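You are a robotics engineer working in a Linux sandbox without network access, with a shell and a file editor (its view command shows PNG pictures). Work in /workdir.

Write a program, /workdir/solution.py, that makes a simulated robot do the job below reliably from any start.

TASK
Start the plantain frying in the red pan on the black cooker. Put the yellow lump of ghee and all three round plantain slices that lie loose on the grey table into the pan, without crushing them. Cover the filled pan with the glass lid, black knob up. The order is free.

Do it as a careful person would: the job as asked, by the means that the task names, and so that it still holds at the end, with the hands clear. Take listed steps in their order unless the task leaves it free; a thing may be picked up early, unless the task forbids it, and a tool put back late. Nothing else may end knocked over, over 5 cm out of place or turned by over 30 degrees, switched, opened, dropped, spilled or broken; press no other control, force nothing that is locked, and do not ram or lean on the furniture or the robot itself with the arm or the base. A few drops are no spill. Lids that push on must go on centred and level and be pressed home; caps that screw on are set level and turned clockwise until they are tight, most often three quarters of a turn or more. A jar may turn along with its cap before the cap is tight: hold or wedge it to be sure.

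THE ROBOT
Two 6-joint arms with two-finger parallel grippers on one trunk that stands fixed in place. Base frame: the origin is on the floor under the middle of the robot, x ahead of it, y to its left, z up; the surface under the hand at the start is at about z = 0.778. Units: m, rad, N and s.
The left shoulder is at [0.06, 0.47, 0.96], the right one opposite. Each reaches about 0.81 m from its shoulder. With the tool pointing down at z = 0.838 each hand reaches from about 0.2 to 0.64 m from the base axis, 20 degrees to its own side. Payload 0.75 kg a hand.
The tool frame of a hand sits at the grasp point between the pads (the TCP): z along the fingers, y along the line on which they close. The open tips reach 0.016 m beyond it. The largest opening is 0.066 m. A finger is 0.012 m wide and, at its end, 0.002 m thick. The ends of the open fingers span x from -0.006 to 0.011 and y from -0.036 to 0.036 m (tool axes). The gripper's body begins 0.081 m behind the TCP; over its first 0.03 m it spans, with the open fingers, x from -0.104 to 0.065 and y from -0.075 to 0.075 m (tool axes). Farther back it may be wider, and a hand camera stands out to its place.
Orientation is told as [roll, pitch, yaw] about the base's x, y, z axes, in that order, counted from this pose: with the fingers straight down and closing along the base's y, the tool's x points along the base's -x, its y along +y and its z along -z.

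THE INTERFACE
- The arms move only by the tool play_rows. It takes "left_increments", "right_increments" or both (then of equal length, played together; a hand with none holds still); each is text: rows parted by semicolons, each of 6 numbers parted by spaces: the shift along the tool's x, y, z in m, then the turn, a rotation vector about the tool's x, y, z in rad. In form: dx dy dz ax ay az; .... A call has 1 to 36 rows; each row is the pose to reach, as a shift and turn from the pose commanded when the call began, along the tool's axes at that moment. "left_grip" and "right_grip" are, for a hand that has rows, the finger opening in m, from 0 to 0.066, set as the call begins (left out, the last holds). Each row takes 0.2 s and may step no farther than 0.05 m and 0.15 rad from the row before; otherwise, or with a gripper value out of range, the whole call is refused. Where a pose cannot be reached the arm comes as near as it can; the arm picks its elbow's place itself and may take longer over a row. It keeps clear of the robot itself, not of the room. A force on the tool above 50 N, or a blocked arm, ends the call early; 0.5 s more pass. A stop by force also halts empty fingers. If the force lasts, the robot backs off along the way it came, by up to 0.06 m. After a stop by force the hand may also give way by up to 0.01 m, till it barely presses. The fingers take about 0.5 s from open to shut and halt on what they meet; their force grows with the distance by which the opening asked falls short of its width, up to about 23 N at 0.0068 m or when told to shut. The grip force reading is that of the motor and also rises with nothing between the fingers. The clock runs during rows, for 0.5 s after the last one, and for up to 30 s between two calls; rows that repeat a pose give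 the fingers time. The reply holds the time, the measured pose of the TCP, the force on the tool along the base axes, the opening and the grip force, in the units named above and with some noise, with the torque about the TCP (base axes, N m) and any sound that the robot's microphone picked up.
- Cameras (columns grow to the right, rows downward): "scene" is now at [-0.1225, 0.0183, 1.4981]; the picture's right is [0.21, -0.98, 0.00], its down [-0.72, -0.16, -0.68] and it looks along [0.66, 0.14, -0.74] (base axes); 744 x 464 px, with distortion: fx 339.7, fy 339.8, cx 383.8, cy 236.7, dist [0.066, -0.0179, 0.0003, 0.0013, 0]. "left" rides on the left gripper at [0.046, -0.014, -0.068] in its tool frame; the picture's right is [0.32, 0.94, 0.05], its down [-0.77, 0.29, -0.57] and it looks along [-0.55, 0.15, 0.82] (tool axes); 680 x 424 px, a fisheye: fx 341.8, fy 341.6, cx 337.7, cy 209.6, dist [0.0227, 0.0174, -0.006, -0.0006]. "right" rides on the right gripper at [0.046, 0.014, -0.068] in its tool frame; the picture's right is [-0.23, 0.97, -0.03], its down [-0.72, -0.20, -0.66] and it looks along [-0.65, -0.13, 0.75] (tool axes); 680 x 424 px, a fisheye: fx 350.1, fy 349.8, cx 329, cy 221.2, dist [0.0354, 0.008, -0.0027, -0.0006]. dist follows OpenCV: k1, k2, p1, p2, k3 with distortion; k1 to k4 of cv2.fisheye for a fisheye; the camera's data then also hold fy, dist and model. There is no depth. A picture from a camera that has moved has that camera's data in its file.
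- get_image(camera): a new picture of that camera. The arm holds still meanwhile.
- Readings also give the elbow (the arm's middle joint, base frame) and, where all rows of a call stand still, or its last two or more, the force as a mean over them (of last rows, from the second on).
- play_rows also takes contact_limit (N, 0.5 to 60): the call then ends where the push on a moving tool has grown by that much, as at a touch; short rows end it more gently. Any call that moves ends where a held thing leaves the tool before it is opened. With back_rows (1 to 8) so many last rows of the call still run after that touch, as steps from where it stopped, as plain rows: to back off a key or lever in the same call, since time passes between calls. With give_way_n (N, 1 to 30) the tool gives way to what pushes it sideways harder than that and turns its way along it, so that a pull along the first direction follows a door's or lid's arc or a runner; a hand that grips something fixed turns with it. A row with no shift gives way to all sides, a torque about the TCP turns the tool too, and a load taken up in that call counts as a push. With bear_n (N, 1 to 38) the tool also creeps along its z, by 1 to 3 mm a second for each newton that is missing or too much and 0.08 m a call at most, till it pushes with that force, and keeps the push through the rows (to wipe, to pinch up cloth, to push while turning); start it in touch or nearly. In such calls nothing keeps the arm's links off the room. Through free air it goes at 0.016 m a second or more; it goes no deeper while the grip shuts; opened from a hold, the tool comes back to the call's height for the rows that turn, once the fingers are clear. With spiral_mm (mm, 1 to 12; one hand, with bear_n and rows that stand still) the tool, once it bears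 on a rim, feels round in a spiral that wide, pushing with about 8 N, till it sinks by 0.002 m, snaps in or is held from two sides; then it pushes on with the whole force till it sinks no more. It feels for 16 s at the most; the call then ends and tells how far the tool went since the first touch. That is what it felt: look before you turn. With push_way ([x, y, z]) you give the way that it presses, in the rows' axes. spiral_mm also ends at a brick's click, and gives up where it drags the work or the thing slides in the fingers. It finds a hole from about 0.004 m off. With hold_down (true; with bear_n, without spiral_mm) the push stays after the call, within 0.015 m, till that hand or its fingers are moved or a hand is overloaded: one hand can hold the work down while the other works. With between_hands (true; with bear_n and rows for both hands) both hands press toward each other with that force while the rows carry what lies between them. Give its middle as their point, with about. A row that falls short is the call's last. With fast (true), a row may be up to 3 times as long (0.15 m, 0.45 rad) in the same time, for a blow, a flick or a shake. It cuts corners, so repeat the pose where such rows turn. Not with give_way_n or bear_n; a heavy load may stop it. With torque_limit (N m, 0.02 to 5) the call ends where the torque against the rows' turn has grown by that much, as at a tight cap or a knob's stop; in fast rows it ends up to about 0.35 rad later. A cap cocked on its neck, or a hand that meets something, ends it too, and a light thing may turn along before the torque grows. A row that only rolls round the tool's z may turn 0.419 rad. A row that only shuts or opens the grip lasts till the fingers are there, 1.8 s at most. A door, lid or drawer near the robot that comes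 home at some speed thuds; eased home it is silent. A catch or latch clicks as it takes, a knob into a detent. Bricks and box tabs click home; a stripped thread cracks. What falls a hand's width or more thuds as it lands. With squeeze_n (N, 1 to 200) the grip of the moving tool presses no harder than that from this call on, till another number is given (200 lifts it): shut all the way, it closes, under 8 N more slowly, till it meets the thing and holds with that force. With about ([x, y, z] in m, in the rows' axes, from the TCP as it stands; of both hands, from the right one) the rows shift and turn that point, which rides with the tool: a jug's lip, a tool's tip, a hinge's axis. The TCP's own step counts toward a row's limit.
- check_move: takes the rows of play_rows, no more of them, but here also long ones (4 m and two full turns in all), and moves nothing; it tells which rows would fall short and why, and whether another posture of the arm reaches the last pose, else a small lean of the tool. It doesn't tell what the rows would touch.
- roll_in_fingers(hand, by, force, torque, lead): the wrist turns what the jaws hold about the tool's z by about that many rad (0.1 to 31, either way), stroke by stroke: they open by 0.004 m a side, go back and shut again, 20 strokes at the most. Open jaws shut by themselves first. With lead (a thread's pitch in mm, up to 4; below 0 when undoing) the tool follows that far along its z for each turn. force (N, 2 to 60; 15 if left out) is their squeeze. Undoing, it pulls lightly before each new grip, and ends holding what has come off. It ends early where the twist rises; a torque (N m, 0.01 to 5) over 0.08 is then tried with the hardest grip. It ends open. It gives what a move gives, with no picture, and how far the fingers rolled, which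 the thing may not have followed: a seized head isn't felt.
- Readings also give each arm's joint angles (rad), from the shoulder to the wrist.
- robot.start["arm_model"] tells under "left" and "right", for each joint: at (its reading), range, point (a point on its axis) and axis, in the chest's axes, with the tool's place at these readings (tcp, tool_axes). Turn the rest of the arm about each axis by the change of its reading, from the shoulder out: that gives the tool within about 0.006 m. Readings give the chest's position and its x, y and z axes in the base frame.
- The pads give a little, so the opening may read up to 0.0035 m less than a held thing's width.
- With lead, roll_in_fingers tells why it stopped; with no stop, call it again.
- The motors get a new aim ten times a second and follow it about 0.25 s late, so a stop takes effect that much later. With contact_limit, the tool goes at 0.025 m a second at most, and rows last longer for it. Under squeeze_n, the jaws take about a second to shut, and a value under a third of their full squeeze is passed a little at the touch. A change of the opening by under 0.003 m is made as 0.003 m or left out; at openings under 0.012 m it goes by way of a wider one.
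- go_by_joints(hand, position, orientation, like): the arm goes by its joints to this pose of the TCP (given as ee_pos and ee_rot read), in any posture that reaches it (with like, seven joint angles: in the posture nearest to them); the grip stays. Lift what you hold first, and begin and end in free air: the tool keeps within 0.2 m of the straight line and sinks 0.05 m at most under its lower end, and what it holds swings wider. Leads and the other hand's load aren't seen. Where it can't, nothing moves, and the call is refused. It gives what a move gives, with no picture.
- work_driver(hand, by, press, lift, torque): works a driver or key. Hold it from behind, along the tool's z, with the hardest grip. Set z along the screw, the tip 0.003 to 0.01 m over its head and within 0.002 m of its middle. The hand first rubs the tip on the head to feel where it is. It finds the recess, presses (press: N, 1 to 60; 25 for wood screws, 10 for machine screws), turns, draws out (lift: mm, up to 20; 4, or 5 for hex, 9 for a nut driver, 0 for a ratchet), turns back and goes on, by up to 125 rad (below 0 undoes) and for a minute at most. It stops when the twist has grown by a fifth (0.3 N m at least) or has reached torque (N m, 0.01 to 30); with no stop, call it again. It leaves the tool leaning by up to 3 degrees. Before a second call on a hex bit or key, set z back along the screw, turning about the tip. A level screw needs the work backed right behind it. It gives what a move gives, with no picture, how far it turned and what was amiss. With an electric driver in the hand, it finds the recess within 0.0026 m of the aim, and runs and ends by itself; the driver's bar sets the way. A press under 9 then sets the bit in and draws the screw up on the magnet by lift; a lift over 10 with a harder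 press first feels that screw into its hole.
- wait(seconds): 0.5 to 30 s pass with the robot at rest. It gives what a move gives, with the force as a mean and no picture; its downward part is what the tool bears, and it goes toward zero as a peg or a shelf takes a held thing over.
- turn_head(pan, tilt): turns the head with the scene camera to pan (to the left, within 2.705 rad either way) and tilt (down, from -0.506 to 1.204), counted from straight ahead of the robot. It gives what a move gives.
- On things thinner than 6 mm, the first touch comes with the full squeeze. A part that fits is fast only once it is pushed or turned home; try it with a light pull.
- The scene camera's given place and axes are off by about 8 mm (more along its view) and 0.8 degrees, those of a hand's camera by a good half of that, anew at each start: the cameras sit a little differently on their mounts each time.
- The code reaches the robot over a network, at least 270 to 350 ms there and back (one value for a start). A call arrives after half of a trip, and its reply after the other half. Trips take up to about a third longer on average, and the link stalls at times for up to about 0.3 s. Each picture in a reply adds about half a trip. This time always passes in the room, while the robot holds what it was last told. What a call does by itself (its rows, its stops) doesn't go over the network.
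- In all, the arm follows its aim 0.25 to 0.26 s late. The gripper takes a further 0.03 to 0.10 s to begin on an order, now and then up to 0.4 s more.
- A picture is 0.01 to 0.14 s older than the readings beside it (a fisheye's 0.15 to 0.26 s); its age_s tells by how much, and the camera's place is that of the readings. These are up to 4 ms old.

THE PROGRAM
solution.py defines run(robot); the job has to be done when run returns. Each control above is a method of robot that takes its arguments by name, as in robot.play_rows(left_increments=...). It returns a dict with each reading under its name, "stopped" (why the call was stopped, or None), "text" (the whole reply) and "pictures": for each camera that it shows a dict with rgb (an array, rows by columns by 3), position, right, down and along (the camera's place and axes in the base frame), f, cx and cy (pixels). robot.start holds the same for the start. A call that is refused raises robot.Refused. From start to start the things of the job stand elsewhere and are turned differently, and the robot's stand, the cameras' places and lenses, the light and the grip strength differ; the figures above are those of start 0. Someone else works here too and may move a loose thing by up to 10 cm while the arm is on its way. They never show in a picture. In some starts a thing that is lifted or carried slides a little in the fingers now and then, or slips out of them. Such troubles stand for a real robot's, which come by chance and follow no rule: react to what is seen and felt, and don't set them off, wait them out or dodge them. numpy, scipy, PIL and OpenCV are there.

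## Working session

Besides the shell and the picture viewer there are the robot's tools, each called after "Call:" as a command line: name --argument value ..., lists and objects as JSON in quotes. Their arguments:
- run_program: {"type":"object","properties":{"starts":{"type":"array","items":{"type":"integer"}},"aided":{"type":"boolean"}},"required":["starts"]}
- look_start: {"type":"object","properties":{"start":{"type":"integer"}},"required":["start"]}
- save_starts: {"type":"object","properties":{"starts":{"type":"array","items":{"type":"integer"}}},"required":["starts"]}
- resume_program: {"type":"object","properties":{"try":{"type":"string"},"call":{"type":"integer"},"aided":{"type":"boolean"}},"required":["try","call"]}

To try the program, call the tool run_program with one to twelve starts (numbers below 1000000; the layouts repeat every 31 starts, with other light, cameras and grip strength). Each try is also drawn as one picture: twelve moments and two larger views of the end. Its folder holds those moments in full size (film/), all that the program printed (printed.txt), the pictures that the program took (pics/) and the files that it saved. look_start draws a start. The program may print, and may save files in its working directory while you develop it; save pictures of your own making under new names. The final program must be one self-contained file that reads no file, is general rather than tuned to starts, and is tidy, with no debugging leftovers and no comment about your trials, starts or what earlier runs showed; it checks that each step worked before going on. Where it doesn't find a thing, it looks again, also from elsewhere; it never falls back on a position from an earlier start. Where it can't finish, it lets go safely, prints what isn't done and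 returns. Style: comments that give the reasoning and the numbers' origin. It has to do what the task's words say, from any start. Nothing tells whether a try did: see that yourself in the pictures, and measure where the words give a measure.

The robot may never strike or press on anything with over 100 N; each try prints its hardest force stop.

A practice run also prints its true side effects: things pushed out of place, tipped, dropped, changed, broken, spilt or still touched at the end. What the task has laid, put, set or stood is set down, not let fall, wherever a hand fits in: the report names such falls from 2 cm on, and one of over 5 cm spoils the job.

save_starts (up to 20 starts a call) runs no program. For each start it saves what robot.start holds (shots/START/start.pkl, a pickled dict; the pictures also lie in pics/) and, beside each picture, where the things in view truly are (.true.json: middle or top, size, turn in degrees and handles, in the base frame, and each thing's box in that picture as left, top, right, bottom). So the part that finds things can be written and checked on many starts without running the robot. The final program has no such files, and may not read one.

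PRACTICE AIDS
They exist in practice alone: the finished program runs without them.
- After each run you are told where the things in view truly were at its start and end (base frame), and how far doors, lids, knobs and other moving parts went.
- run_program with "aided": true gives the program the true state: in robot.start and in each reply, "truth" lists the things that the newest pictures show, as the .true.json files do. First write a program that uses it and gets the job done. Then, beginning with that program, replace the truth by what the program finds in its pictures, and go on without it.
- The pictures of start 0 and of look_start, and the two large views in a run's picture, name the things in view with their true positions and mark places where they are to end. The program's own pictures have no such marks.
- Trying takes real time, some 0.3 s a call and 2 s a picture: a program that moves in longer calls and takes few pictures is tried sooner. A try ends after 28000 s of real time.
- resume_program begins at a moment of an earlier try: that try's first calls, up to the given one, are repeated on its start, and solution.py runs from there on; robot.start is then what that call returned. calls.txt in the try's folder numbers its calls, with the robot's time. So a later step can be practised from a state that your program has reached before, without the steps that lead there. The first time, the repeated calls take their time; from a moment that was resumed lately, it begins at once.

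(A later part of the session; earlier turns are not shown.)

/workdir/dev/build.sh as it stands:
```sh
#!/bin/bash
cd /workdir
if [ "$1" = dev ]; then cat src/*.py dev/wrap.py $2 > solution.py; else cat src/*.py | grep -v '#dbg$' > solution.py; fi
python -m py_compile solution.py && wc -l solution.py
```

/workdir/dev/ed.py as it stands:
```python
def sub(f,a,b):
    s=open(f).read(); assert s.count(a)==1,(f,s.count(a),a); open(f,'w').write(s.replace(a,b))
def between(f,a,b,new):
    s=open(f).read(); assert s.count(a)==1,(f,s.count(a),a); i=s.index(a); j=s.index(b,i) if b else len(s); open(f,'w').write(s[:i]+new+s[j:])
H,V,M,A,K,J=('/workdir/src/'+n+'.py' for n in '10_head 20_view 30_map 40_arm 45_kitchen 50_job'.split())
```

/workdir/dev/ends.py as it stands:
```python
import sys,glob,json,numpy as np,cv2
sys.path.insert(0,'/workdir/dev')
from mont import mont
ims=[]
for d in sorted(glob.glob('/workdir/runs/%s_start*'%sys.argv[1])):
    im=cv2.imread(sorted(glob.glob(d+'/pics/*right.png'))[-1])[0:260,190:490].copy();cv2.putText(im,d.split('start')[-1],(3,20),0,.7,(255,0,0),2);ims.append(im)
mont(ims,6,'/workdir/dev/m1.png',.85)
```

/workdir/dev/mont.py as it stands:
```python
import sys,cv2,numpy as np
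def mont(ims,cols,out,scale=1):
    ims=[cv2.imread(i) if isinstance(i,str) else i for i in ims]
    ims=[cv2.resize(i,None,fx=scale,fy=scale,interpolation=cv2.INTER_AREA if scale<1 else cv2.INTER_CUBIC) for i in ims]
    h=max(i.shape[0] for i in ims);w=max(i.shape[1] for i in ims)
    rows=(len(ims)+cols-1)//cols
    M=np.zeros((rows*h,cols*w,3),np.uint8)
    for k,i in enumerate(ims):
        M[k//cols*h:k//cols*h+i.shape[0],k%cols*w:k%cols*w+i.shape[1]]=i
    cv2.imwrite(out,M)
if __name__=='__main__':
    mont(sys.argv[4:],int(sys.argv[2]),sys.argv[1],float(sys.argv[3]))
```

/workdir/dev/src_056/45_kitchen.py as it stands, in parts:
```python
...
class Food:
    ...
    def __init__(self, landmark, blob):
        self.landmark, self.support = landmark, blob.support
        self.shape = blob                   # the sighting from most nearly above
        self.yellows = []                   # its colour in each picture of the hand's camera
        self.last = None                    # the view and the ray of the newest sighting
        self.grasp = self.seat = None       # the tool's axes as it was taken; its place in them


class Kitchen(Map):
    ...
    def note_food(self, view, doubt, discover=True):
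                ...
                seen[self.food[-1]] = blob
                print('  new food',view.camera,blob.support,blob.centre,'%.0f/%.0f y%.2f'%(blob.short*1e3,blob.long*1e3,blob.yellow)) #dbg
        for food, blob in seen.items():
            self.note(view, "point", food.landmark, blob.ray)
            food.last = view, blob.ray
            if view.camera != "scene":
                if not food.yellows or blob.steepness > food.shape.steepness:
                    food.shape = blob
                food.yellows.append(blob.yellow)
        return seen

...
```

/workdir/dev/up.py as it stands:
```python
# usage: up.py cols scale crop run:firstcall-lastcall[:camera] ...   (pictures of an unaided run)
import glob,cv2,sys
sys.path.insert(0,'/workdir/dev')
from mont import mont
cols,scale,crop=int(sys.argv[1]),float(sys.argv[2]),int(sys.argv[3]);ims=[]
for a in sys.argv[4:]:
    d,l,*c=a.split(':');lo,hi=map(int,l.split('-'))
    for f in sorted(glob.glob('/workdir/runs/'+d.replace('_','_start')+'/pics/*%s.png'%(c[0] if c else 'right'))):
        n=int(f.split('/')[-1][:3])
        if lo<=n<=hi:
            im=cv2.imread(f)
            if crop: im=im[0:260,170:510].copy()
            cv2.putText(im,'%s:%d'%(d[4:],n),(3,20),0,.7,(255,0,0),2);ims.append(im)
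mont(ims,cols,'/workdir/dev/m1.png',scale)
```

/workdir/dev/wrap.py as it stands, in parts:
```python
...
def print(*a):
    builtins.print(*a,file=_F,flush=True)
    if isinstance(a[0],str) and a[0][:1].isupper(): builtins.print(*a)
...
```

View /workdir/dev/m1.png

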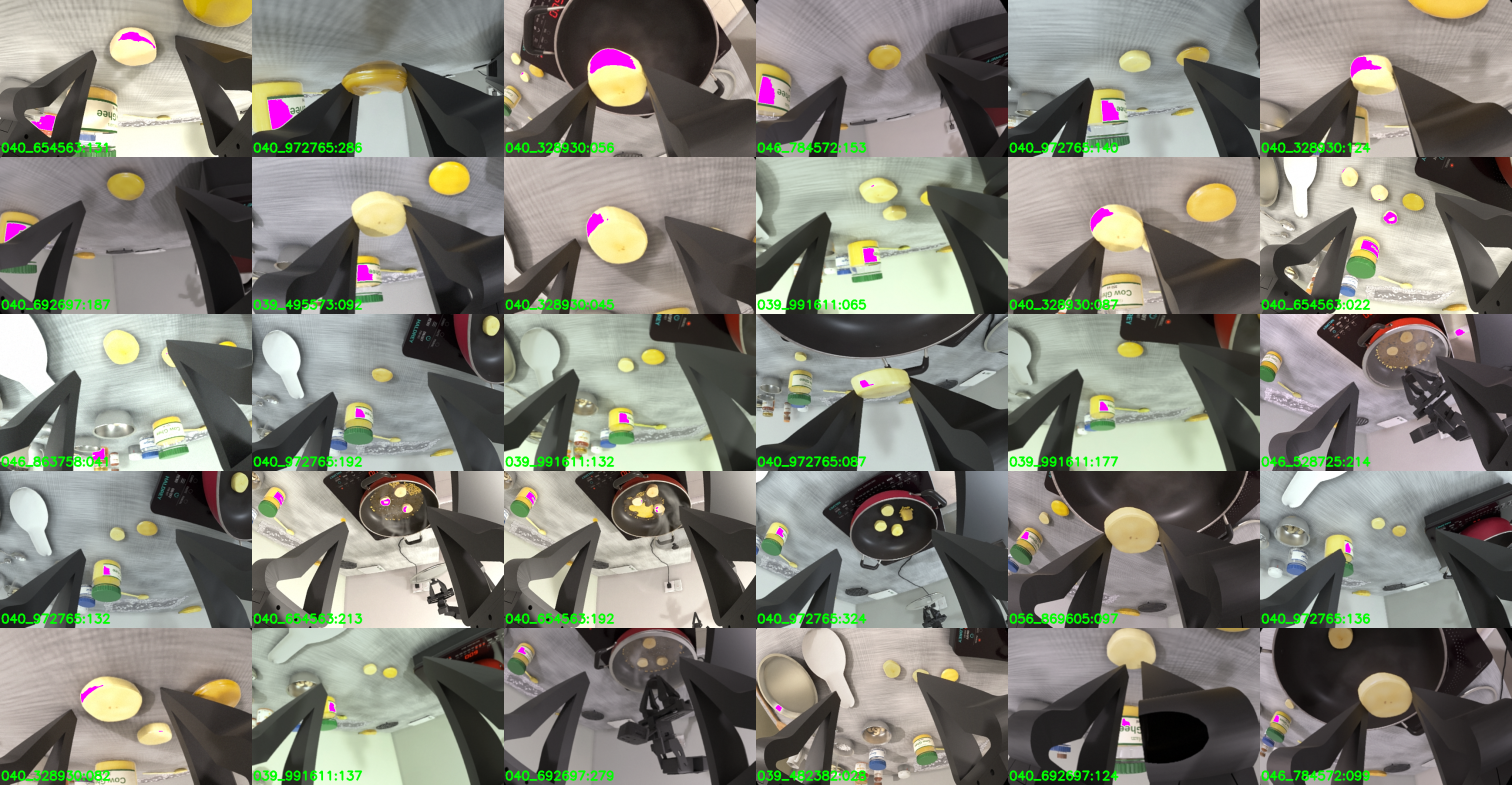

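```bash
cd /workdir/dev && python - <<'E'
from ed import *
sub(K,"""                food.yellows.append(blob.yellow)
""","""                if discover:
                    food.yellows.append(blob.yellow)
""")
sub(K,"# its colour in each picture of the hand's camera","# its colour in each of the hand's survey pictures")
E
cd /workdir; dev/build.sh dev
```

```text
1834 solution.py
```

Call:
run_program --starts '[524864]' --aided true

```text
start 524864: the program ran to its end; ended at 314 s after 208 calls; force stops 0; side effects: none; picture: runs/057_start524864/film.png
truly, at the start (base frame, m): ghee lump middle [0.671, -0.109, 0.784]; red kadai pan middle [0.456, 0.024, 0.881], turned -179.0 degrees; plantain slice middle [0.662, -0.189, 0.78]; plantain slice middle [0.632, -0.257, 0.782]; plantain slice middle [0.723, -0.154, 0.781]; glass pan lid middle [0.51, 0.547, 0.806], turned 55.0 degrees; lock key middle [0.35, -0.069, 0.835], slid to -0.0 (shut 0.0, open 0.001); timer key middle [0.374, -0.072, 0.835], slid to -0.0 (shut 0.0, open 0.001); down key middle [0.397, -0.075, 0.835], slid to -0.0 (shut 0.0, open 0.001); induction cooker middle [0.467, 0.074, 0.805], turned -6.0 degrees
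truly, at the end (base frame, m): red kadai pan middle [0.456, 0.024, 0.881], turned -179.0 degrees; glass pan lid middle [0.457, 0.023, 0.928], turned -43.0 degrees
truly, parts that move: lock key slides from 0 (shut) to 1 (open) mm: -0 at the start, -0 to -0 on the way, -0 at the end; timer key slides from 0 (shut) to 1 (open) mm: -0 at the start, -0 to -0 on the way, -0 at the end; down key slides from 0 (shut) to 1 (open) mm: -0 at the start, -0 to -0 on the way, -0 at the end; up key slides from 0 (shut) to 1 (open) mm: -0 at the start, -0 to -0 on the way, -0 at the end; menu key slides from 0 (shut) to 1 (open) mm: -0 at the start, -0 to -0 on the way, -0 at the end; power key slides from 0 (shut) to 1 (open) mm: -0 at the start, -0 to -0 on the way, -0 at the end; socket switch turns from -8 (shut) to 8 (open) degrees: 8 at the start, 8 to 8 on the way, 8 at the end
```

```bash
cd /workdir; grep -E "width .* ghee|holds|new food|gripped|filling" runs/057_start524864/trace.txt | cut -c1-110 | head -40; python dev/up.py 8 0.56 1 057_524864:20-210
```

```text
  filling []
  new food right table [ 0.6272 -0.2516  0.7829] 39/46 y0.22
  new food right table [ 0.6566 -0.1823  0.7829] 38/46 y0.19
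  new food right table [ 0.6667 -0.1042  0.7829] 45/56 y0.37
  new food right table [ 0.7163 -0.1492  0.7829] 36/45 y0.20
  width 0.0395 ghee False
  holds: share 1.00 opening 0.0660
  gripped [0.0032 0.0008 0.0009] opening 0.0346 b 0.3
  holds: share 1.00 opening 0.0346
  holds: share 1.00 opening 0.0346
  filling [[-0.001, -0.044]]
  width 0.0413 ghee False
  holds: share 1.00 opening 0.0655
  gripped [0.0034 0.0017 0.0029] opening 0.0351 b -0.2
  holds: share 0.94 opening 0.0315
  holds: share 0.98 opening 0.0315
  filling [[-0.002, -0.044], [0.036, 0.023]]
  width 0.0361 ghee False
  holds: share 0.86 opening 0.0660
  gripped [-0.0008 -0.0005  0.0018] opening 0.0312 b 1.7
  holds: share 0.98 opening 0.0312
  holds: share 0.86 opening 0.0312
  filling [[-0.001, -0.044], [0.036, 0.023], [-0.026, 0.034]]
  width 0.0447 ghee True
  holds: share 1.00 opening 0.0660
  gripped [ 0.0015 -0.0003  0.001 ] opening 0.0335 b -1.3
  holds: share 1.00 opening 0.0335
  holds: share 1.00 opening 0.0335
  filling [[-0.001, -0.044], [0.036, 0.023], [-0.026, 0.034], [-0.044, -0.031]]
  gripped knob [-0.0004  0.0012 -0.0011] 0.0385 b 1.9
```

View /workdir/dev/m1.png

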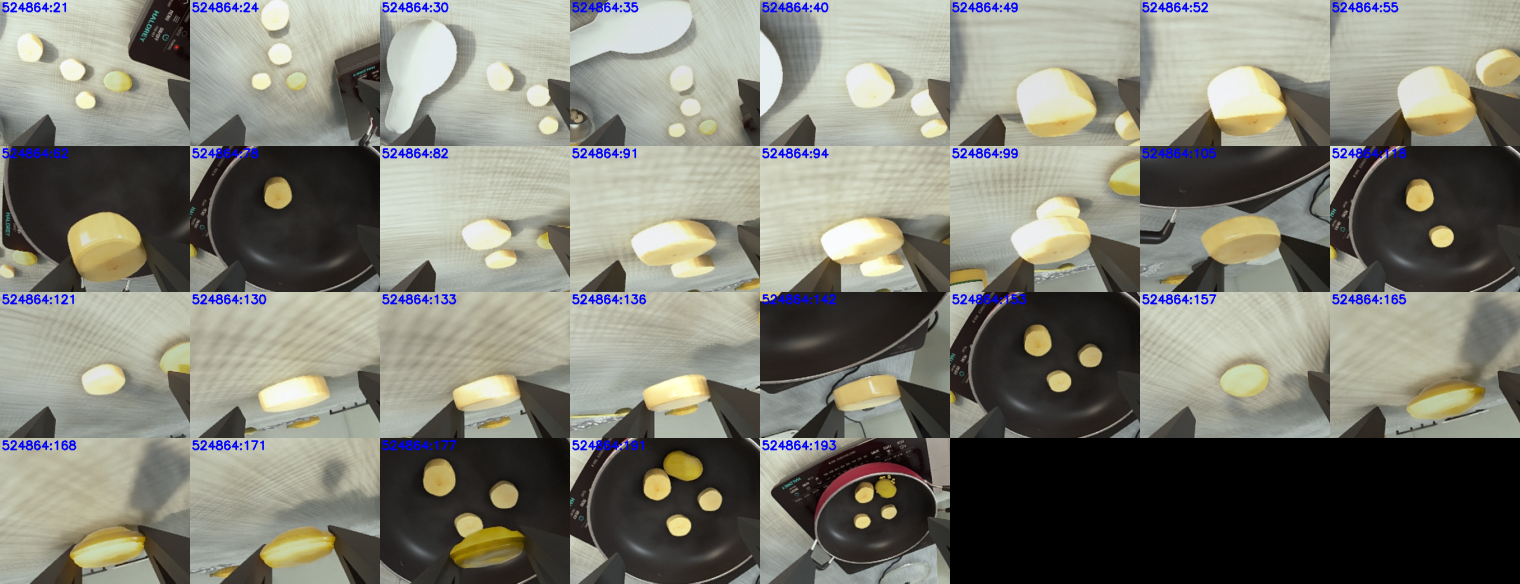

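```bash
cd /workdir; dev/build.sh; awk 'length>100' solution.py | wc -l; grep -c -E "#dbg|truth|trace\(|report\(" solution.py; cp solution.py dev/final_058.py; rm -rf dev/src_058; cp -r src dev/src_058; python - <<'E'
import random,glob
r=random.SystemRandom()
s=[r.randrange(1000,1000000) for _ in range(12)]
print(s,[x%31 for x in s],[x for x in s if glob.glob('runs/*_start%d'%x)])
E
```

```text
1754 solution.py
0
0
[785957, 153651, 476471, 311268, 343829, 590709, 40948, 927122, 872978, 183356, 445089, 276823] [14, 15, 1, 28, 8, 4, 28, 5, 18, 22, 22, 24] []
```

Call:
run_program --starts '[785957,153651,476471,311268,343829,590709,40948,927122,872978,183356,445089,276823]'

```text
start 785957: the program ran to its end; ended at 536 s after 324 calls; force stops 1, the hardest at 50 N; side effects: none; picture: runs/058_start785957/film.png
truly, at the start (base frame, m): ghee lump middle [0.713, -0.16, 0.789]; red kadai pan middle [0.49, -0.025, 0.886], turned -107.0 degrees; plantain slice middle [0.72, -0.239, 0.785]; plantain slice middle [0.703, -0.312, 0.787]; plantain slice middle [0.773, -0.193, 0.786]; glass pan lid middle [0.488, 0.45, 0.811], turned -54.0 degrees; lock key middle [0.39, -0.183, 0.839], slid to -0.0 (shut 0.0, open 0.001); timer key middle [0.414, -0.18, 0.839], slid to -0.0 (shut 0.0, open 0.001); down key middle [0.437, -0.179, 0.839], slid to -0.0 (shut 0.0, open 0.001); induction cooker middle [0.477, -0.019, 0.81], turned 5.0 degrees
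truly, at the end (base frame, m): red kadai pan middle [0.491, -0.025, 0.886], turned -106.0 degrees; glass pan lid middle [0.492, -0.026, 0.933], turned -158.0 degrees; socket switch middle [0.389, 0.792, 0.97], turned to 8.0 degrees (shut -8.0, open 8.0); induction cooker cord middle [0.495, 0.441, 0.805]; induction cooker plug middle [0.463, 0.796, 0.97], turned 5.0 degrees
truly, parts that move: lock key slides from 0 (shut) to 1 (open) mm: -0 at the start, -0 to -0 on the way, -0 at the end; timer key slides from 0 (shut) to 1 (open) mm: -0 at the start, -0 to -0 on the way, -0 at the end; down key slides from 0 (shut) to 1 (open) mm: -0 at the start, -0 to -0 on the way, -0 at the end; socket switch turns from -8 (shut) to 8 (open) degrees: 8 at the start, 8 to 8 on the way, 8 at the end; up key slides from 0 (shut) to 1 (open) mm: -0 at the start, -0 to -0 on the way, -0 at the end; menu key slides from 0 (shut) to 1 (open) mm: -0 at the start, -0 to -0 on the way, -0 at the end; power key slides from 0 (shut) to 1 (open) mm: -0 at the start, -0 to -0 on the way, -0 at the end; kitchen scale tare button slides from 0 (shut) to 2 (open) mm: -0 at the start, -0 to -0 on the way, -0 at the end
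Looking again: the right arm halted: stopped in row 4 (right hand): the force on the tool passed its limit at 50 N (the readings are from after the stop); the commanded pose is now the measured one.

start 153651: the program ran to its end; ended at 302 s after 202 calls; force stops 0; side effects: none; picture: runs/058_start153651/film.png
truly, at the start (base frame, m): ghee lump middle [0.603, -0.226, 0.782]; red kadai pan middle [0.381, -0.052, 0.879], turned -118.0 degrees; plantain slice middle [0.602, -0.306, 0.778]; plantain slice middle [0.578, -0.377, 0.78]; plantain slice middle [0.659, -0.266, 0.779]; glass pan lid middle [0.462, 0.326, 0.804], turned -17.0 degrees; timer key middle [0.305, -0.216, 0.832], slid to -0.0 (shut 0.0, open 0.001); lock key middle [0.28, -0.215, 0.832], slid to -0.0 (shut 0.0, open 0.001); down key middle [0.328, -0.216, 0.832], slid to -0.0 (shut 0.0, open 0.001); up key middle [0.442, -0.219, 0.832], slid to -0.0 (shut 0.0, open 0.001); menu key middle [0.466, -0.219, 0.832], slid to -0.0 (shut 0.0, open 0.001); power key middle [0.492, -0.22, 0.832], slid to -0.0 (shut 0.0, open 0.001); induction cooker middle [0.384, -0.062, 0.803], turned -1.0 degrees; induction cooker cord middle [0.333, 0.403, 0.8]
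truly, at the end (base frame, m): red kadai pan middle [0.381, -0.052, 0.879], turned -118.0 degrees; glass pan lid middle [0.382, -0.054, 0.925], turned -10.0 degrees; socket switch middle [0.382, 0.754, 0.963], turned to 8.0 degrees (shut -8.0, open 8.0); induction cooker cord middle [0.333, 0.403, 0.8]; induction cooker plug middle [0.456, 0.75, 0.963], turned -1.0 degrees; down key middle [0.328, -0.216, 0.832], slid to -0.0 (shut 0.0, open 0.001); timer key middle [0.305, -0.216, 0.832], slid to -0.0 (shut 0.0, open 0.001); lock key middle [0.28, -0.215, 0.832], slid to -0.0 (shut 0.0, open 0.001)
truly, parts that move: timer key slides from 0 (shut) to 1 (open) mm: -0 at the start, -0 to -0 on the way, -0 at the end; lock key slides from 0 (shut) to 1 (open) mm: -0 at the start, -0 to -0 on the way, -0 at the end; down key slides from 0 (shut) to 1 (open) mm: -0 at the start, -0 to -0 on the way, -0 at the end; up key slides from 0 (shut) to 1 (open) mm: -0 at the start, -0 to -0 on the way, -0 at the end; menu key slides from 0 (shut) to 1 (open) mm: -0 at the start, -0 to -0 on the way, -0 at the end; power key slides from 0 (shut) to 1 (open) mm: -0 at the start, -0 to -0 on the way, -0 at the end; socket switch turns from -8 (shut) to 8 (open) degrees: 8 at the start, 8 to 8 on the way, 8 at the end
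Looking again: the right arm halted: stopped in row 2 (right hand): the held thing left the tool; the commanded pose is now the measured one.

start 476471: the program ran to its end; ended at 711 s after 423 calls; force stops 0; side effects: none; picture: runs/058_start476471/film.png
truly, at the start (base frame, m): ghee lump middle [0.637, -0.2, 0.797]; red kadai pan middle [0.383, -0.04, 0.894], turned 4.0 degrees; plantain slice middle [0.638, -0.279, 0.794]; plantain slice middle [0.616, -0.351, 0.795]; plantain slice middle [0.694, -0.237, 0.794]; glass pan lid middle [0.497, 0.324, 0.819], turned 77.0 degrees; lock key middle [0.313, -0.199, 0.848], slid to -0.0 (shut 0.0, open 0.001); timer key middle [0.338, -0.198, 0.848], slid to -0.0 (shut 0.0, open 0.001); down key middle [0.361, -0.198, 0.848], slid to -0.0 (shut 0.0, open 0.001); up key middle [0.475, -0.197, 0.848], slid to -0.0 (shut 0.0, open 0.001); menu key middle [0.499, -0.197, 0.848], slid to -0.0 (shut 0.0, open 0.001); induction cooker middle [0.412, -0.042, 0.819], turned 1.0 degrees; power key middle [0.525, -0.197, 0.848], slid to -0.0 (shut 0.0, open 0.001)
truly, at the end (base frame, m): ghee lump middle [0.625, -0.218, 0.799]; red kadai pan middle [0.383, -0.041, 0.894], turned 4.0 degrees; glass pan lid middle [0.384, -0.043, 0.941], turned 84.0 degrees; induction cooker cord middle [0.337, 0.42, 0.816]; socket switch middle [0.384, 0.773, 0.979], turned to 8.0 degrees (shut -8.0, open 8.0); induction cooker plug middle [0.458, 0.772, 0.979], turned 1.0 degrees; lock key middle [0.313, -0.199, 0.848], slid to -0.0 (shut 0.0, open 0.001); timer key middle [0.338, -0.198, 0.848], slid to -0.0 (shut 0.0, open 0.001); down key middle [0.361, -0.198, 0.848], slid to -0.0 (shut 0.0,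 open 0.001)
truly, parts that move: lock key slides from 0 (shut) to 1 (open) mm: -0 at the start, -0 to -0 on the way, -0 at the end; timer key slides from 0 (shut) to 1 (open) mm: -0 at the start, -0 to -0 on the way, -0 at the end; down key slides from 0 (shut) to 1 (open) mm: -0 at the start, -0 to -0 on the way, -0 at the end; up key slides from 0 (shut) to 1 (open) mm: -0 at the start, -0 to -0 on the way, -0 at the end; menu key slides from 0 (shut) to 1 (open) mm: -0 at the start, -0 to -0 on the way, -0 at the end; power key slides from 0 (shut) to 1 (open) mm: -0 at the start, -0 to -0 on the way, -0 at the end; socket switch turns from -8 (shut) to 8 (open) degrees: 8 at the start, 8 to 8 on the way, 8 at the end
Looking again: the right arm halted: stopped in row 1 (right hand): the held thing left the tool; the commanded pose is now the measured one.
Looking again: the fingers missed a piece of food.
Looking again: the right arm halted: stopped in row 2 (right hand): the held thing left the tool; the commanded pose is now the measured one.
Looking again: the fingers missed a piece of food.
Looking again: the fingers missed a piece of food.
Looking again: no more food is seen.
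Looking again: no more food is seen.
Looking again: [ 0.82 -0.6   0.8 ] is out of the right arm's reach.
Not done: 1 of the 4 pieces were not seen in the pan.

start 311268: the program ran to its end; ended at 365 s after 234 calls; force stops 0; side effects: none; picture: runs/058_start311268/film.png
truly, at the start (base frame, m): ghee lump middle [0.677, -0.171, 0.794]; red kadai pan middle [0.468, 0.015, 0.891], turned 115.0 degrees; plantain slice middle [0.684, -0.251, 0.791]; plantain slice middle [0.668, -0.323, 0.792]; plantain slice middle [0.737, -0.205, 0.791]; glass pan lid middle [0.368, 0.433, 0.816], turned 68.0 degrees; lock key middle [0.354, -0.194, 0.845], slid to -0.0 (shut 0.0, open 0.001); timer key middle [0.379, -0.192, 0.845], slid to -0.0 (shut 0.0, open 0.001); down key middle [0.402, -0.19, 0.845], slid to -0.0 (shut 0.0, open 0.001); induction cooker middle [0.442, -0.031, 0.816], turned 5.0 degrees; induction cooker cord middle [0.4, 0.426, 0.81]
truly, at the end (base frame, m): red kadai pan middle [0.468, 0.015, 0.891], turned 115.0 degrees; glass pan lid middle [0.47, 0.015, 0.938], turned -26.0 degrees; induction cooker cord middle [0.4, 0.427, 0.81]; socket switch middle [0.354, 0.78, 0.976], turned to 8.0 degrees (shut -8.0, open 8.0); induction cooker plug middle [0.427, 0.785, 0.976], turned 5.0 degrees; lock key middle [0.354, -0.194, 0.845], slid to -0.0 (shut 0.0, open 0.001)
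truly, parts that move: lock key slides from 0 (shut) to 1 (open) mm: -0 at the start, -0 to -0 on the way, -0 at the end; timer key slides from 0 (shut) to 1 (open) mm: -0 at the start, -0 to -0 on the way, -0 at the end; down key slides from 0 (shut) to 1 (open) mm: -0 at the start, -0 to -0 on the way, -0 at the end; socket switch turns from -8 (shut) to 8 (open) degrees: 8 at the start, 8 to 8 on the way, 8 at the end; up key slides from 0 (shut) to 1 (open) mm: -0 at the start, -0 to -0 on the way, -0 at the end; menu key slides from 0 (shut) to 1 (open) mm: -0 at the start, -0 to -0 on the way, -0 at the end; power key slides from 0 (shut) to 1 (open) mm: -0 at the start, -0 to -0 on the way, -0 at the end

start 343829: the program ran to its end; ended at 295 s after 193 calls; force stops 0; side effects: none; picture: runs/058_start343829/film.png
truly, at the start (base frame, m): ghee lump middle [0.672, -0.142, 0.785]; red kadai pan middle [0.427, 0.002, 0.882], turned -101.0 degrees; plantain slice middle [0.664, -0.222, 0.781]; plantain slice middle [0.633, -0.29, 0.783]; plantain slice middle [0.725, -0.187, 0.782]; glass pan lid middle [0.479, 0.532, 0.807], turned -160.0 degrees; lock key middle [0.351, -0.102, 0.836], slid to -0.0 (shut 0.0, open 0.001); timer key middle [0.376, -0.105, 0.836], slid to -0.0 (shut 0.0, open 0.001); induction cooker middle [0.469, 0.041, 0.806], turned -6.0 degrees
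truly, at the end (base frame, m): red kadai pan middle [0.427, 0.002, 0.882], turned -101.0 degrees; glass pan lid middle [0.429, 0.002, 0.929], turned 97.0 degrees
truly, parts that move: lock key slides from 0 (shut) to 1 (open) mm: -0 at the start, -0 to -0 on the way, -0 at the end; timer key slides from 0 (shut) to 1 (open) mm: -0 at the start, -0 to -0 on the way, -0 at the end; down key slides from 0 (shut) to 1 (open) mm: -0 at the start, -0 to -0 on the way, -0 at the end; up key slides from 0 (shut) to 1 (open) mm: -0 at the start, -0 to -0 on the way, -0 at the end; menu key slides from 0 (shut) to 1 (open) mm: -0 at the start, -0 to -0 on the way, -0 at the end; power key slides from 0 (shut) to 1 (open) mm: -0 at the start, -0 to -0 on the way, -0 at the end; socket switch turns from -8 (shut) to 8 (open) degrees: 8 at the start, 8 to 8 on the way, 8 at the end

start 590709: the program ran to its end; ended at 405 s after 241 calls; force stops 0; side effects: none; picture: runs/058_start590709/film.png
truly, at the start (base frame, m): ghee lump middle [0.648, -0.18, 0.785]; red kadai pan middle [0.404, 0.034, 0.882], turned 96.0 degrees; plantain slice middle [0.651, -0.259, 0.781]; plantain slice middle [0.63, -0.331, 0.783]; plantain slice middle [0.706, -0.217, 0.781]; glass pan lid middle [0.427, 0.484, 0.806], turned 172.0 degrees; lock key middle [0.324, -0.184, 0.835], slid to -0.0 (shut 0.0, open 0.001); timer key middle [0.349, -0.184, 0.835], slid to -0.0 (shut 0.0, open 0.001); down key middle [0.372, -0.183, 0.835], slid to -0.0 (shut 0.0, open 0.001); induction cooker middle [0.421, -0.026, 0.806], turned 1.0 degrees; up key middle [0.486, -0.18, 0.835], slid to -0.0 (shut 0.0, open 0.001); menu key middle [0.51, -0.18, 0.835], slid to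 -0.0 (shut 0.0, open 0.001); induction cooker cord middle [0.436, 0.434, 0.806]
truly, at the end (base frame, m): red kadai pan middle [0.404, 0.034, 0.882], turned 97.0 degrees; glass pan lid middle [0.403, 0.032, 0.928], turned 91.0 degrees; induction cooker cord middle [0.432, 0.438, 0.802]; socket switch middle [0.379, 0.789, 0.966], turned to 8.0 degrees (shut -8.0, open 8.0); induction cooker plug middle [0.453, 0.789, 0.966], turned 1.0 degrees
truly, parts that move: lock key slides from 0 (shut) to 1 (open) mm: -0 at the start, -0 to -0 on the way, -0 at the end; timer key slides from 0 (shut) to 1 (open) mm: -0 at the start, -0 to -0 on the way, -0 at the end; down key slides from 0 (shut) to 1 (open) mm: -0 at the start, -0 to -0 on the way, -0 at the end; up key slides from 0 (shut) to 1 (open) mm: -0 at the start, -0 to -0 on the way, -0 at the end; menu key slides from 0 (shut) to 1 (open) mm: -0 at the start, -0 to -0 on the way, -0 at the end; socket switch turns from -8 (shut) to 8 (open) degrees: 8 at the start, 8 to 8 on the way, 8 at the end; power key slides from 0 (shut) to 1 (open) mm: -0 at the start, -0 to -0 on the way, -0 at the end; kitchen scale tare button slides from 0 (shut) to 2 (open) mm: -0 at the start, -0 to -0 on the way, -0 at the end
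Looking again: the right arm halted: stopped in row 5 (right hand): the held thing left the tool; the commanded pose is now the measured one.
Looking again: the fingers missed a piece of food.
Looking again: the left arm halted: stopped in row 1 (left hand): the held thing left the tool; the commanded pose is now the measured one.

start 40948: the program ran to its end; ended at 364 s after 227 calls; force stops 0; side effects: none; picture: runs/058_start40948/film.png
truly, at the start (base frame, m): ghee lump middle [0.677, -0.171, 0.794]; red kadai pan middle [0.468, 0.015, 0.891], turned 115.0 degrees; plantain slice middle [0.684, -0.251, 0.791]; plantain slice middle [0.668, -0.323, 0.792]; plantain slice middle [0.737, -0.205, 0.791]; glass pan lid middle [0.368, 0.433, 0.816], turned 68.0 degrees; lock key middle [0.354, -0.194, 0.845], slid to -0.0 (shut 0.0, open 0.001); timer key middle [0.379, -0.192, 0.845], slid to -0.0 (shut 0.0, open 0.001); down key middle [0.402, -0.19, 0.845], slid to -0.0 (shut 0.0, open 0.001); induction cooker middle [0.442, -0.031, 0.816], turned 5.0 degrees
truly, at the end (base frame, m): red kadai pan middle [0.468, 0.015, 0.891], turned 115.0 degrees; glass pan lid middle [0.469, 0.015, 0.938], turned -32.0 degrees; induction cooker cord middle [0.4, 0.427, 0.81]; socket switch middle [0.354, 0.78, 0.976], turned to 8.0 degrees (shut -8.0, open 8.0); induction cooker plug middle [0.427, 0.785, 0.976], turned 5.0 degrees
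truly, parts that move: lock key slides from 0 (shut) to 1 (open) mm: -0 at the start, -0 to -0 on the way, -0 at the end; timer key slides from 0 (shut) to 1 (open) mm: -0 at the start, -0 to -0 on the way, -0 at the end; down key slides from 0 (shut) to 1 (open) mm: -0 at the start, -0 to -0 on the way, -0 at the end; socket switch turns from -8 (shut) to 8 (open) degrees: 8 at the start, 8 to 8 on the way, 8 at the end; up key slides from 0 (shut) to 1 (open) mm: -0 at the start, -0 to -0 on the way, -0 at the end; menu key slides from 0 (shut) to 1 (open) mm: -0 at the start, -0 to -0 on the way, -0 at the end; power key slides from 0 (shut) to 1 (open) mm: -0 at the start, -0 to -0 on the way, -0 at the end

start 927122: the program ran to its end; ended at 316 s after 199 calls; force stops 0; side effects: none; picture: runs/058_start927122/film.png
truly, at the start (base frame, m): ghee lump middle [0.638, -0.208, 0.78]; red kadai pan middle [0.403, -0.011, 0.877], turned -14.0 degrees; plantain slice middle [0.638, -0.288, 0.776]; plantain slice middle [0.616, -0.359, 0.778]; plantain slice middle [0.695, -0.246, 0.776]; glass pan lid middle [0.485, 0.448, 0.802], turned -159.0 degrees; lock key middle [0.314, -0.204, 0.83], slid to -0.0 (shut 0.0, open 0.001); timer key middle [0.339, -0.204, 0.83], slid to -0.0 (shut 0.0, open 0.001); down key middle [0.362, -0.204, 0.83], slid to -0.0 (shut 0.0, open 0.001); induction cooker middle [0.415, -0.048, 0.801], turned 0.0 degrees; up key middle [0.476, -0.204, 0.83], slid to -0.0 (shut 0.0, open 0.001); menu key middle [0.5, -0.204, 0.83], slid to -0.0 (shut 0.0, open 0.001)
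truly, at the end (base frame, m): red kadai pan middle [0.403, -0.011, 0.877], turned -14.0 degrees; glass pan lid middle [0.404, -0.01, 0.923], turned 108.0 degrees; socket switch middle [0.394, 0.767, 0.961], turned to 8.0 degrees (shut -8.0, open 8.0); induction cooker plug middle [0.468, 0.765, 0.961], turned 0.0 degrees; induction cooker cord middle [0.48, 0.41, 0.797]
truly, parts that move: lock key slides from 0 (shut) to 1 (open) mm: -0 at the start, -0 to -0 on the way, -0 at the end; timer key slides from 0 (shut) to 1 (open) mm: -0 at the start, -0 to -0 on the way, -0 at the end; down key slides from 0 (shut) to 1 (open) mm: -0 at the start, -0 to -0 on the way, -0 at the end; up key slides from 0 (shut) to 1 (open) mm: -0 at the start, -0 to -0 on the way, -0 at the end; menu key slides from 0 (shut) to 1 (open) mm: -0 at the start, -0 to -0 on the way, -0 at the end; socket switch turns from -8 (shut) to 8 (open) degrees: 8 at the start, 8 to 8 on the way, 8 at the end; power key slides from 0 (shut) to 1 (open) mm: -0 at the start, -0 to -0 on the way, -0 at the end; kitchen scale tare button slides from 0 (shut) to 2 (open) mm: -0 at the start, -0 to -0 on the way, -0 at the end
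Looking again: the right arm halted: stopped in row 1 (right hand): the held thing left the tool; the commanded pose is now the measured one.

start 872978: the program ran to its end; ended at 313 s after 203 calls; force stops 0; side effects: none; picture: runs/058_start872978/film.png
truly, at the start (base frame, m): ghee lump middle [0.682, -0.206, 0.79]; red kadai pan middle [0.507, -0.007, 0.887], turned 74.0 degrees; plantain slice middle [0.679, -0.286, 0.786]; plantain slice middle [0.653, -0.356, 0.788]; plantain slice middle [0.737, -0.247, 0.787]; glass pan lid middle [0.518, 0.372, 0.812], turned 174.0 degrees; lock key middle [0.359, -0.187, 0.84], slid to -0.0 (shut 0.0, open 0.001); timer key middle [0.384, -0.188, 0.84], slid to -0.0 (shut 0.0, open 0.001); down key middle [0.407, -0.189, 0.84], slid to -0.0 (shut 0.0, open 0.001); up key middle [0.521, -0.195, 0.84], slid to -0.0 (shut 0.0, open 0.001); induction cooker middle [0.467, -0.036, 0.811], turned -3.0 degrees
truly, at the end (base frame, m): red kadai pan middle [0.507, -0.007, 0.887], turned 74.0 degrees; glass pan lid middle [0.509, -0.008, 0.933], turned 86.0 degrees; socket switch middle [0.485, 0.779, 0.971], turned to 8.0 degrees (shut -8.0, open 8.0)
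truly, parts that move: lock key slides from 0 (shut) to 1 (open) mm: -0 at the start, -0 to -0 on the way, -0 at the end; timer key slides from 0 (shut) to 1 (open) mm: -0 at the start, -0 to -0 on the way, -0 at the end; down key slides from 0 (shut) to 1 (open) mm: -0 at the start, -0 to -0 on the way, -0 at the end; up key slides from 0 (shut) to 1 (open) mm: -0 at the start, -0 to -0 on the way, -0 at the end; socket switch turns from -8 (shut) to 8 (open) degrees: 8 at the start, 8 to 8 on the way, 8 at the end; menu key slides from 0 (shut) to 1 (open) mm: -0 at the start, -0 to -0 on the way, -0 at the end; power key slides from 0 (shut) to 1 (open) mm: -0 at the start, -0 to -0 on the way, -0 at the end
Looking again: the right arm halted: stopped in row 2 (right hand): the held thing left the tool; the commanded pose is now the measured one.

start 183356: the program ran to its end; ended at 344 s after 213 calls; force stops 0; side effects: none; picture: runs/058_start183356/film.png
truly, at the start (base frame, m): ghee lump middle [0.674, -0.278, 0.787]; red kadai pan middle [0.484, -0.02, 0.884], turned 164.0 degrees; plantain slice middle [0.668, -0.357, 0.784]; plantain slice middle [0.639, -0.426, 0.785]; plantain slice middle [0.728, -0.321, 0.784]; glass pan lid middle [0.568, 0.393, 0.809], turned -158.0 degrees; lock key middle [0.352, -0.245, 0.838], slid to -0.0 (shut 0.0, open 0.001); timer key middle [0.377, -0.247, 0.838], slid to -0.0 (shut 0.0, open 0.001); down key middle [0.4, -0.249, 0.838], slid to -0.0 (shut 0.0, open 0.001); induction cooker middle [0.467, -0.099, 0.808], turned -5.0 degrees; up key middle [0.513, -0.259, 0.838], slid to -0.0 (shut 0.0, open 0.001); menu key middle [0.537, -0.262, 0.838], slid to -0.0 (shut 0.0, open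 0.001)
truly, at the end (base frame, m): red kadai pan middle [0.484, -0.02, 0.884], turned 164.0 degrees; glass pan lid middle [0.485, -0.021, 0.931], turned 110.0 degrees; lock key middle [0.352, -0.245, 0.838], slid to -0.0 (shut 0.0, open 0.001); socket switch middle [0.519, 0.715, 0.968], turned to 8.0 degrees (shut -8.0, open 8.0); timer key middle [0.377, -0.247, 0.838], slid to -0.0 (shut 0.0, open 0.001); down key middle [0.4, -0.249, 0.838], slid to -0.0 (shut 0.0, open 0.001)
truly, parts that move: lock key slides from 0 (shut) to 1 (open) mm: -0 at the start, -0 to -0 on the way, -0 at the end; timer key slides from 0 (shut) to 1 (open) mm: -0 at the start, -0 to -0 on the way, -0 at the end; down key slides from 0 (shut) to 1 (open) mm: -0 at the start, -0 to -0 on the way, -0 at the end; up key slides from 0 (shut) to 1 (open) mm: -0 at the start, -0 to -0 on the way, -0 at the end; menu key slides from 0 (shut) to 1 (open) mm: -0 at the start, -0 to -0 on the way, -0 at the end; socket switch turns from -8 (shut) to 8 (open) degrees: 8 at the start, 8 to 8 on the way, 8 at the end; power key slides from 0 (shut) to 1 (open) mm: -0 at the start, -0 to -0 on the way, -0 at the end; kitchen scale tare button slides from 0 (shut) to 2 (open) mm: -0 at the start, -0 to -0 on the way, -0 at the end

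start 445089: the program ran to its end; ended at 313 s after 197 calls; force stops 0; side effects: none; picture: runs/058_start445089/film.png
truly, at the start (base frame, m): ghee lump middle [0.674, -0.278, 0.787]; red kadai pan middle [0.484, -0.02, 0.884], turned 164.0 degrees; plantain slice middle [0.668, -0.357, 0.784]; plantain slice middle [0.639, -0.426, 0.785]; plantain slice middle [0.728, -0.321, 0.784]; glass pan lid middle [0.568, 0.392, 0.809], turned -158.0 degrees; lock key middle [0.352, -0.245, 0.838], slid to -0.0 (shut 0.0, open 0.001); timer key middle [0.377, -0.247, 0.838], slid to -0.0 (shut 0.0, open 0.001); down key middle [0.4, -0.249, 0.838], slid to -0.0 (shut 0.0, open 0.001); induction cooker middle [0.467, -0.099, 0.808], turned -5.0 degrees; up key middle [0.513, -0.259, 0.838], slid to -0.0 (shut 0.0, open 0.001); menu key middle [0.537, -0.262, 0.838], slid to -0.0 (shut 0.0, open 0.001); power key middle [0.563, -0.264, 0.838], slid to -0.0 (shut 0.0, open 0.001)
truly, at the end (base frame, m): red kadai pan middle [0.484, -0.02, 0.884], turned 165.0 degrees; glass pan lid middle [0.486, -0.021, 0.931], turned 109.0 degrees; socket switch middle [0.519, 0.715, 0.968], turned to 8.0 degrees (shut -8.0, open 8.0); lock key middle [0.352, -0.245, 0.838], slid to -0.0 (shut 0.0, open 0.001); timer key middle [0.377, -0.247, 0.838], slid to -0.0 (shut 0.0, open 0.001); down key middle [0.4, -0.249, 0.838], slid to -0.0 (shut 0.0, open 0.001)
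truly, parts that move: lock key slides from 0 (shut) to 1 (open) mm: -0 at the start, -0 to -0 on the way, -0 at the end; timer key slides from 0 (shut) to 1 (open) mm: -0 at the start, -0 to -0 on the way, -0 at the end; down key slides from 0 (shut) to 1 (open) mm: -0 at the start, -0 to -0 on the way, -0 at the end; up key slides from 0 (shut) to 1 (open) mm: -0 at the start, -0 to -0 on the way, -0 at the end; menu key slides from 0 (shut) to 1 (open) mm: -0 at the start, -0 to -0 on the way, -0 at the end; power key slides from 0 (shut) to 1 (open) mm: -0 at the start, -0 to -0 on the way, -0 at the end; socket switch turns from -8 (shut) to 8 (open) degrees: 8 at the start, 8 to 8 on the way, 8 at the end

start 276823: the program ran to its end; ended at 315 s after 211 calls; force stops 0; side effects: none; picture: runs/058_start276823/film.png
truly, at the start (base frame, m): ghee lump middle [0.623, -0.225, 0.797]; red kadai pan middle [0.419, -0.109, 0.894], turned 80.0 degrees; plantain slice middle [0.62, -0.305, 0.793]; plantain slice middle [0.595, -0.375, 0.795]; plantain slice middle [0.678, -0.265, 0.793]; glass pan lid middle [0.431, 0.336, 0.818], turned 127.0 degrees; lock key middle [0.299, -0.209, 0.847], slid to -0.0 (shut 0.0, open 0.001); timer key middle [0.324, -0.21, 0.847], slid to -0.0 (shut 0.0, open 0.001); down key middle [0.347, -0.211, 0.847], slid to -0.0 (shut 0.0, open 0.001); induction cooker middle [0.406, -0.057, 0.818], turned -2.0 degrees
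truly, at the end (base frame, m): red kadai pan middle [0.42, -0.111, 0.894], turned 80.0 degrees; glass pan lid middle [0.421, -0.112, 0.94], turned 147.0 degrees; induction cooker cord middle [0.319, 0.416, 0.816]; induction cooker plug middle [0.49, 0.754, 0.978], turned -2.0 degrees; timer key middle [0.324, -0.21, 0.847], slid to -0.0 (shut 0.0, open 0.001); down key middle [0.347, -0.211, 0.847], slid to -0.0 (shut 0.0, open 0.001); lock key middle [0.299, -0.209, 0.847], slid to -0.0 (shut 0.0, open 0.001)
truly, parts that move: lock key slides from 0 (shut) to 1 (open) mm: -0 at the start, -0 to -0 on the way, -0 at the end; timer key slides from 0 (shut) to 1 (open) mm: -0 at the start, -0 to -0 on the way, -0 at the end; down key slides from 0 (shut) to 1 (open) mm: -0 at the start, -0 to -0 on the way, -0 at the end; socket switch turns from -8 (shut) to 8 (open) degrees: 8 at the start, 8 to 8 on the way, 8 at the end; up key slides from 0 (shut) to 1 (open) mm: -0 at the start, -0 to -0 on the way, -0 at the end; menu key slides from 0 (shut) to 1 (open) mm: -0 at the start, -0 to -0 on the way, -0 at the end; power key slides from 0 (shut) to 1 (open) mm: -0 at the start, -0 to -0 on the way, -0 at the end; kitchen scale tare button slides from 0 (shut) to 2 (open) mm: -0 at the start, -0 to -0 on the way, -0 at the end
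```

```bash
cd /workdir; python dev/ends.py 058; cp dev/m1.png dev/m2.png; python dev/up.py 7 0.64 1 058_476471:145-300
```

```text
(no output)
```

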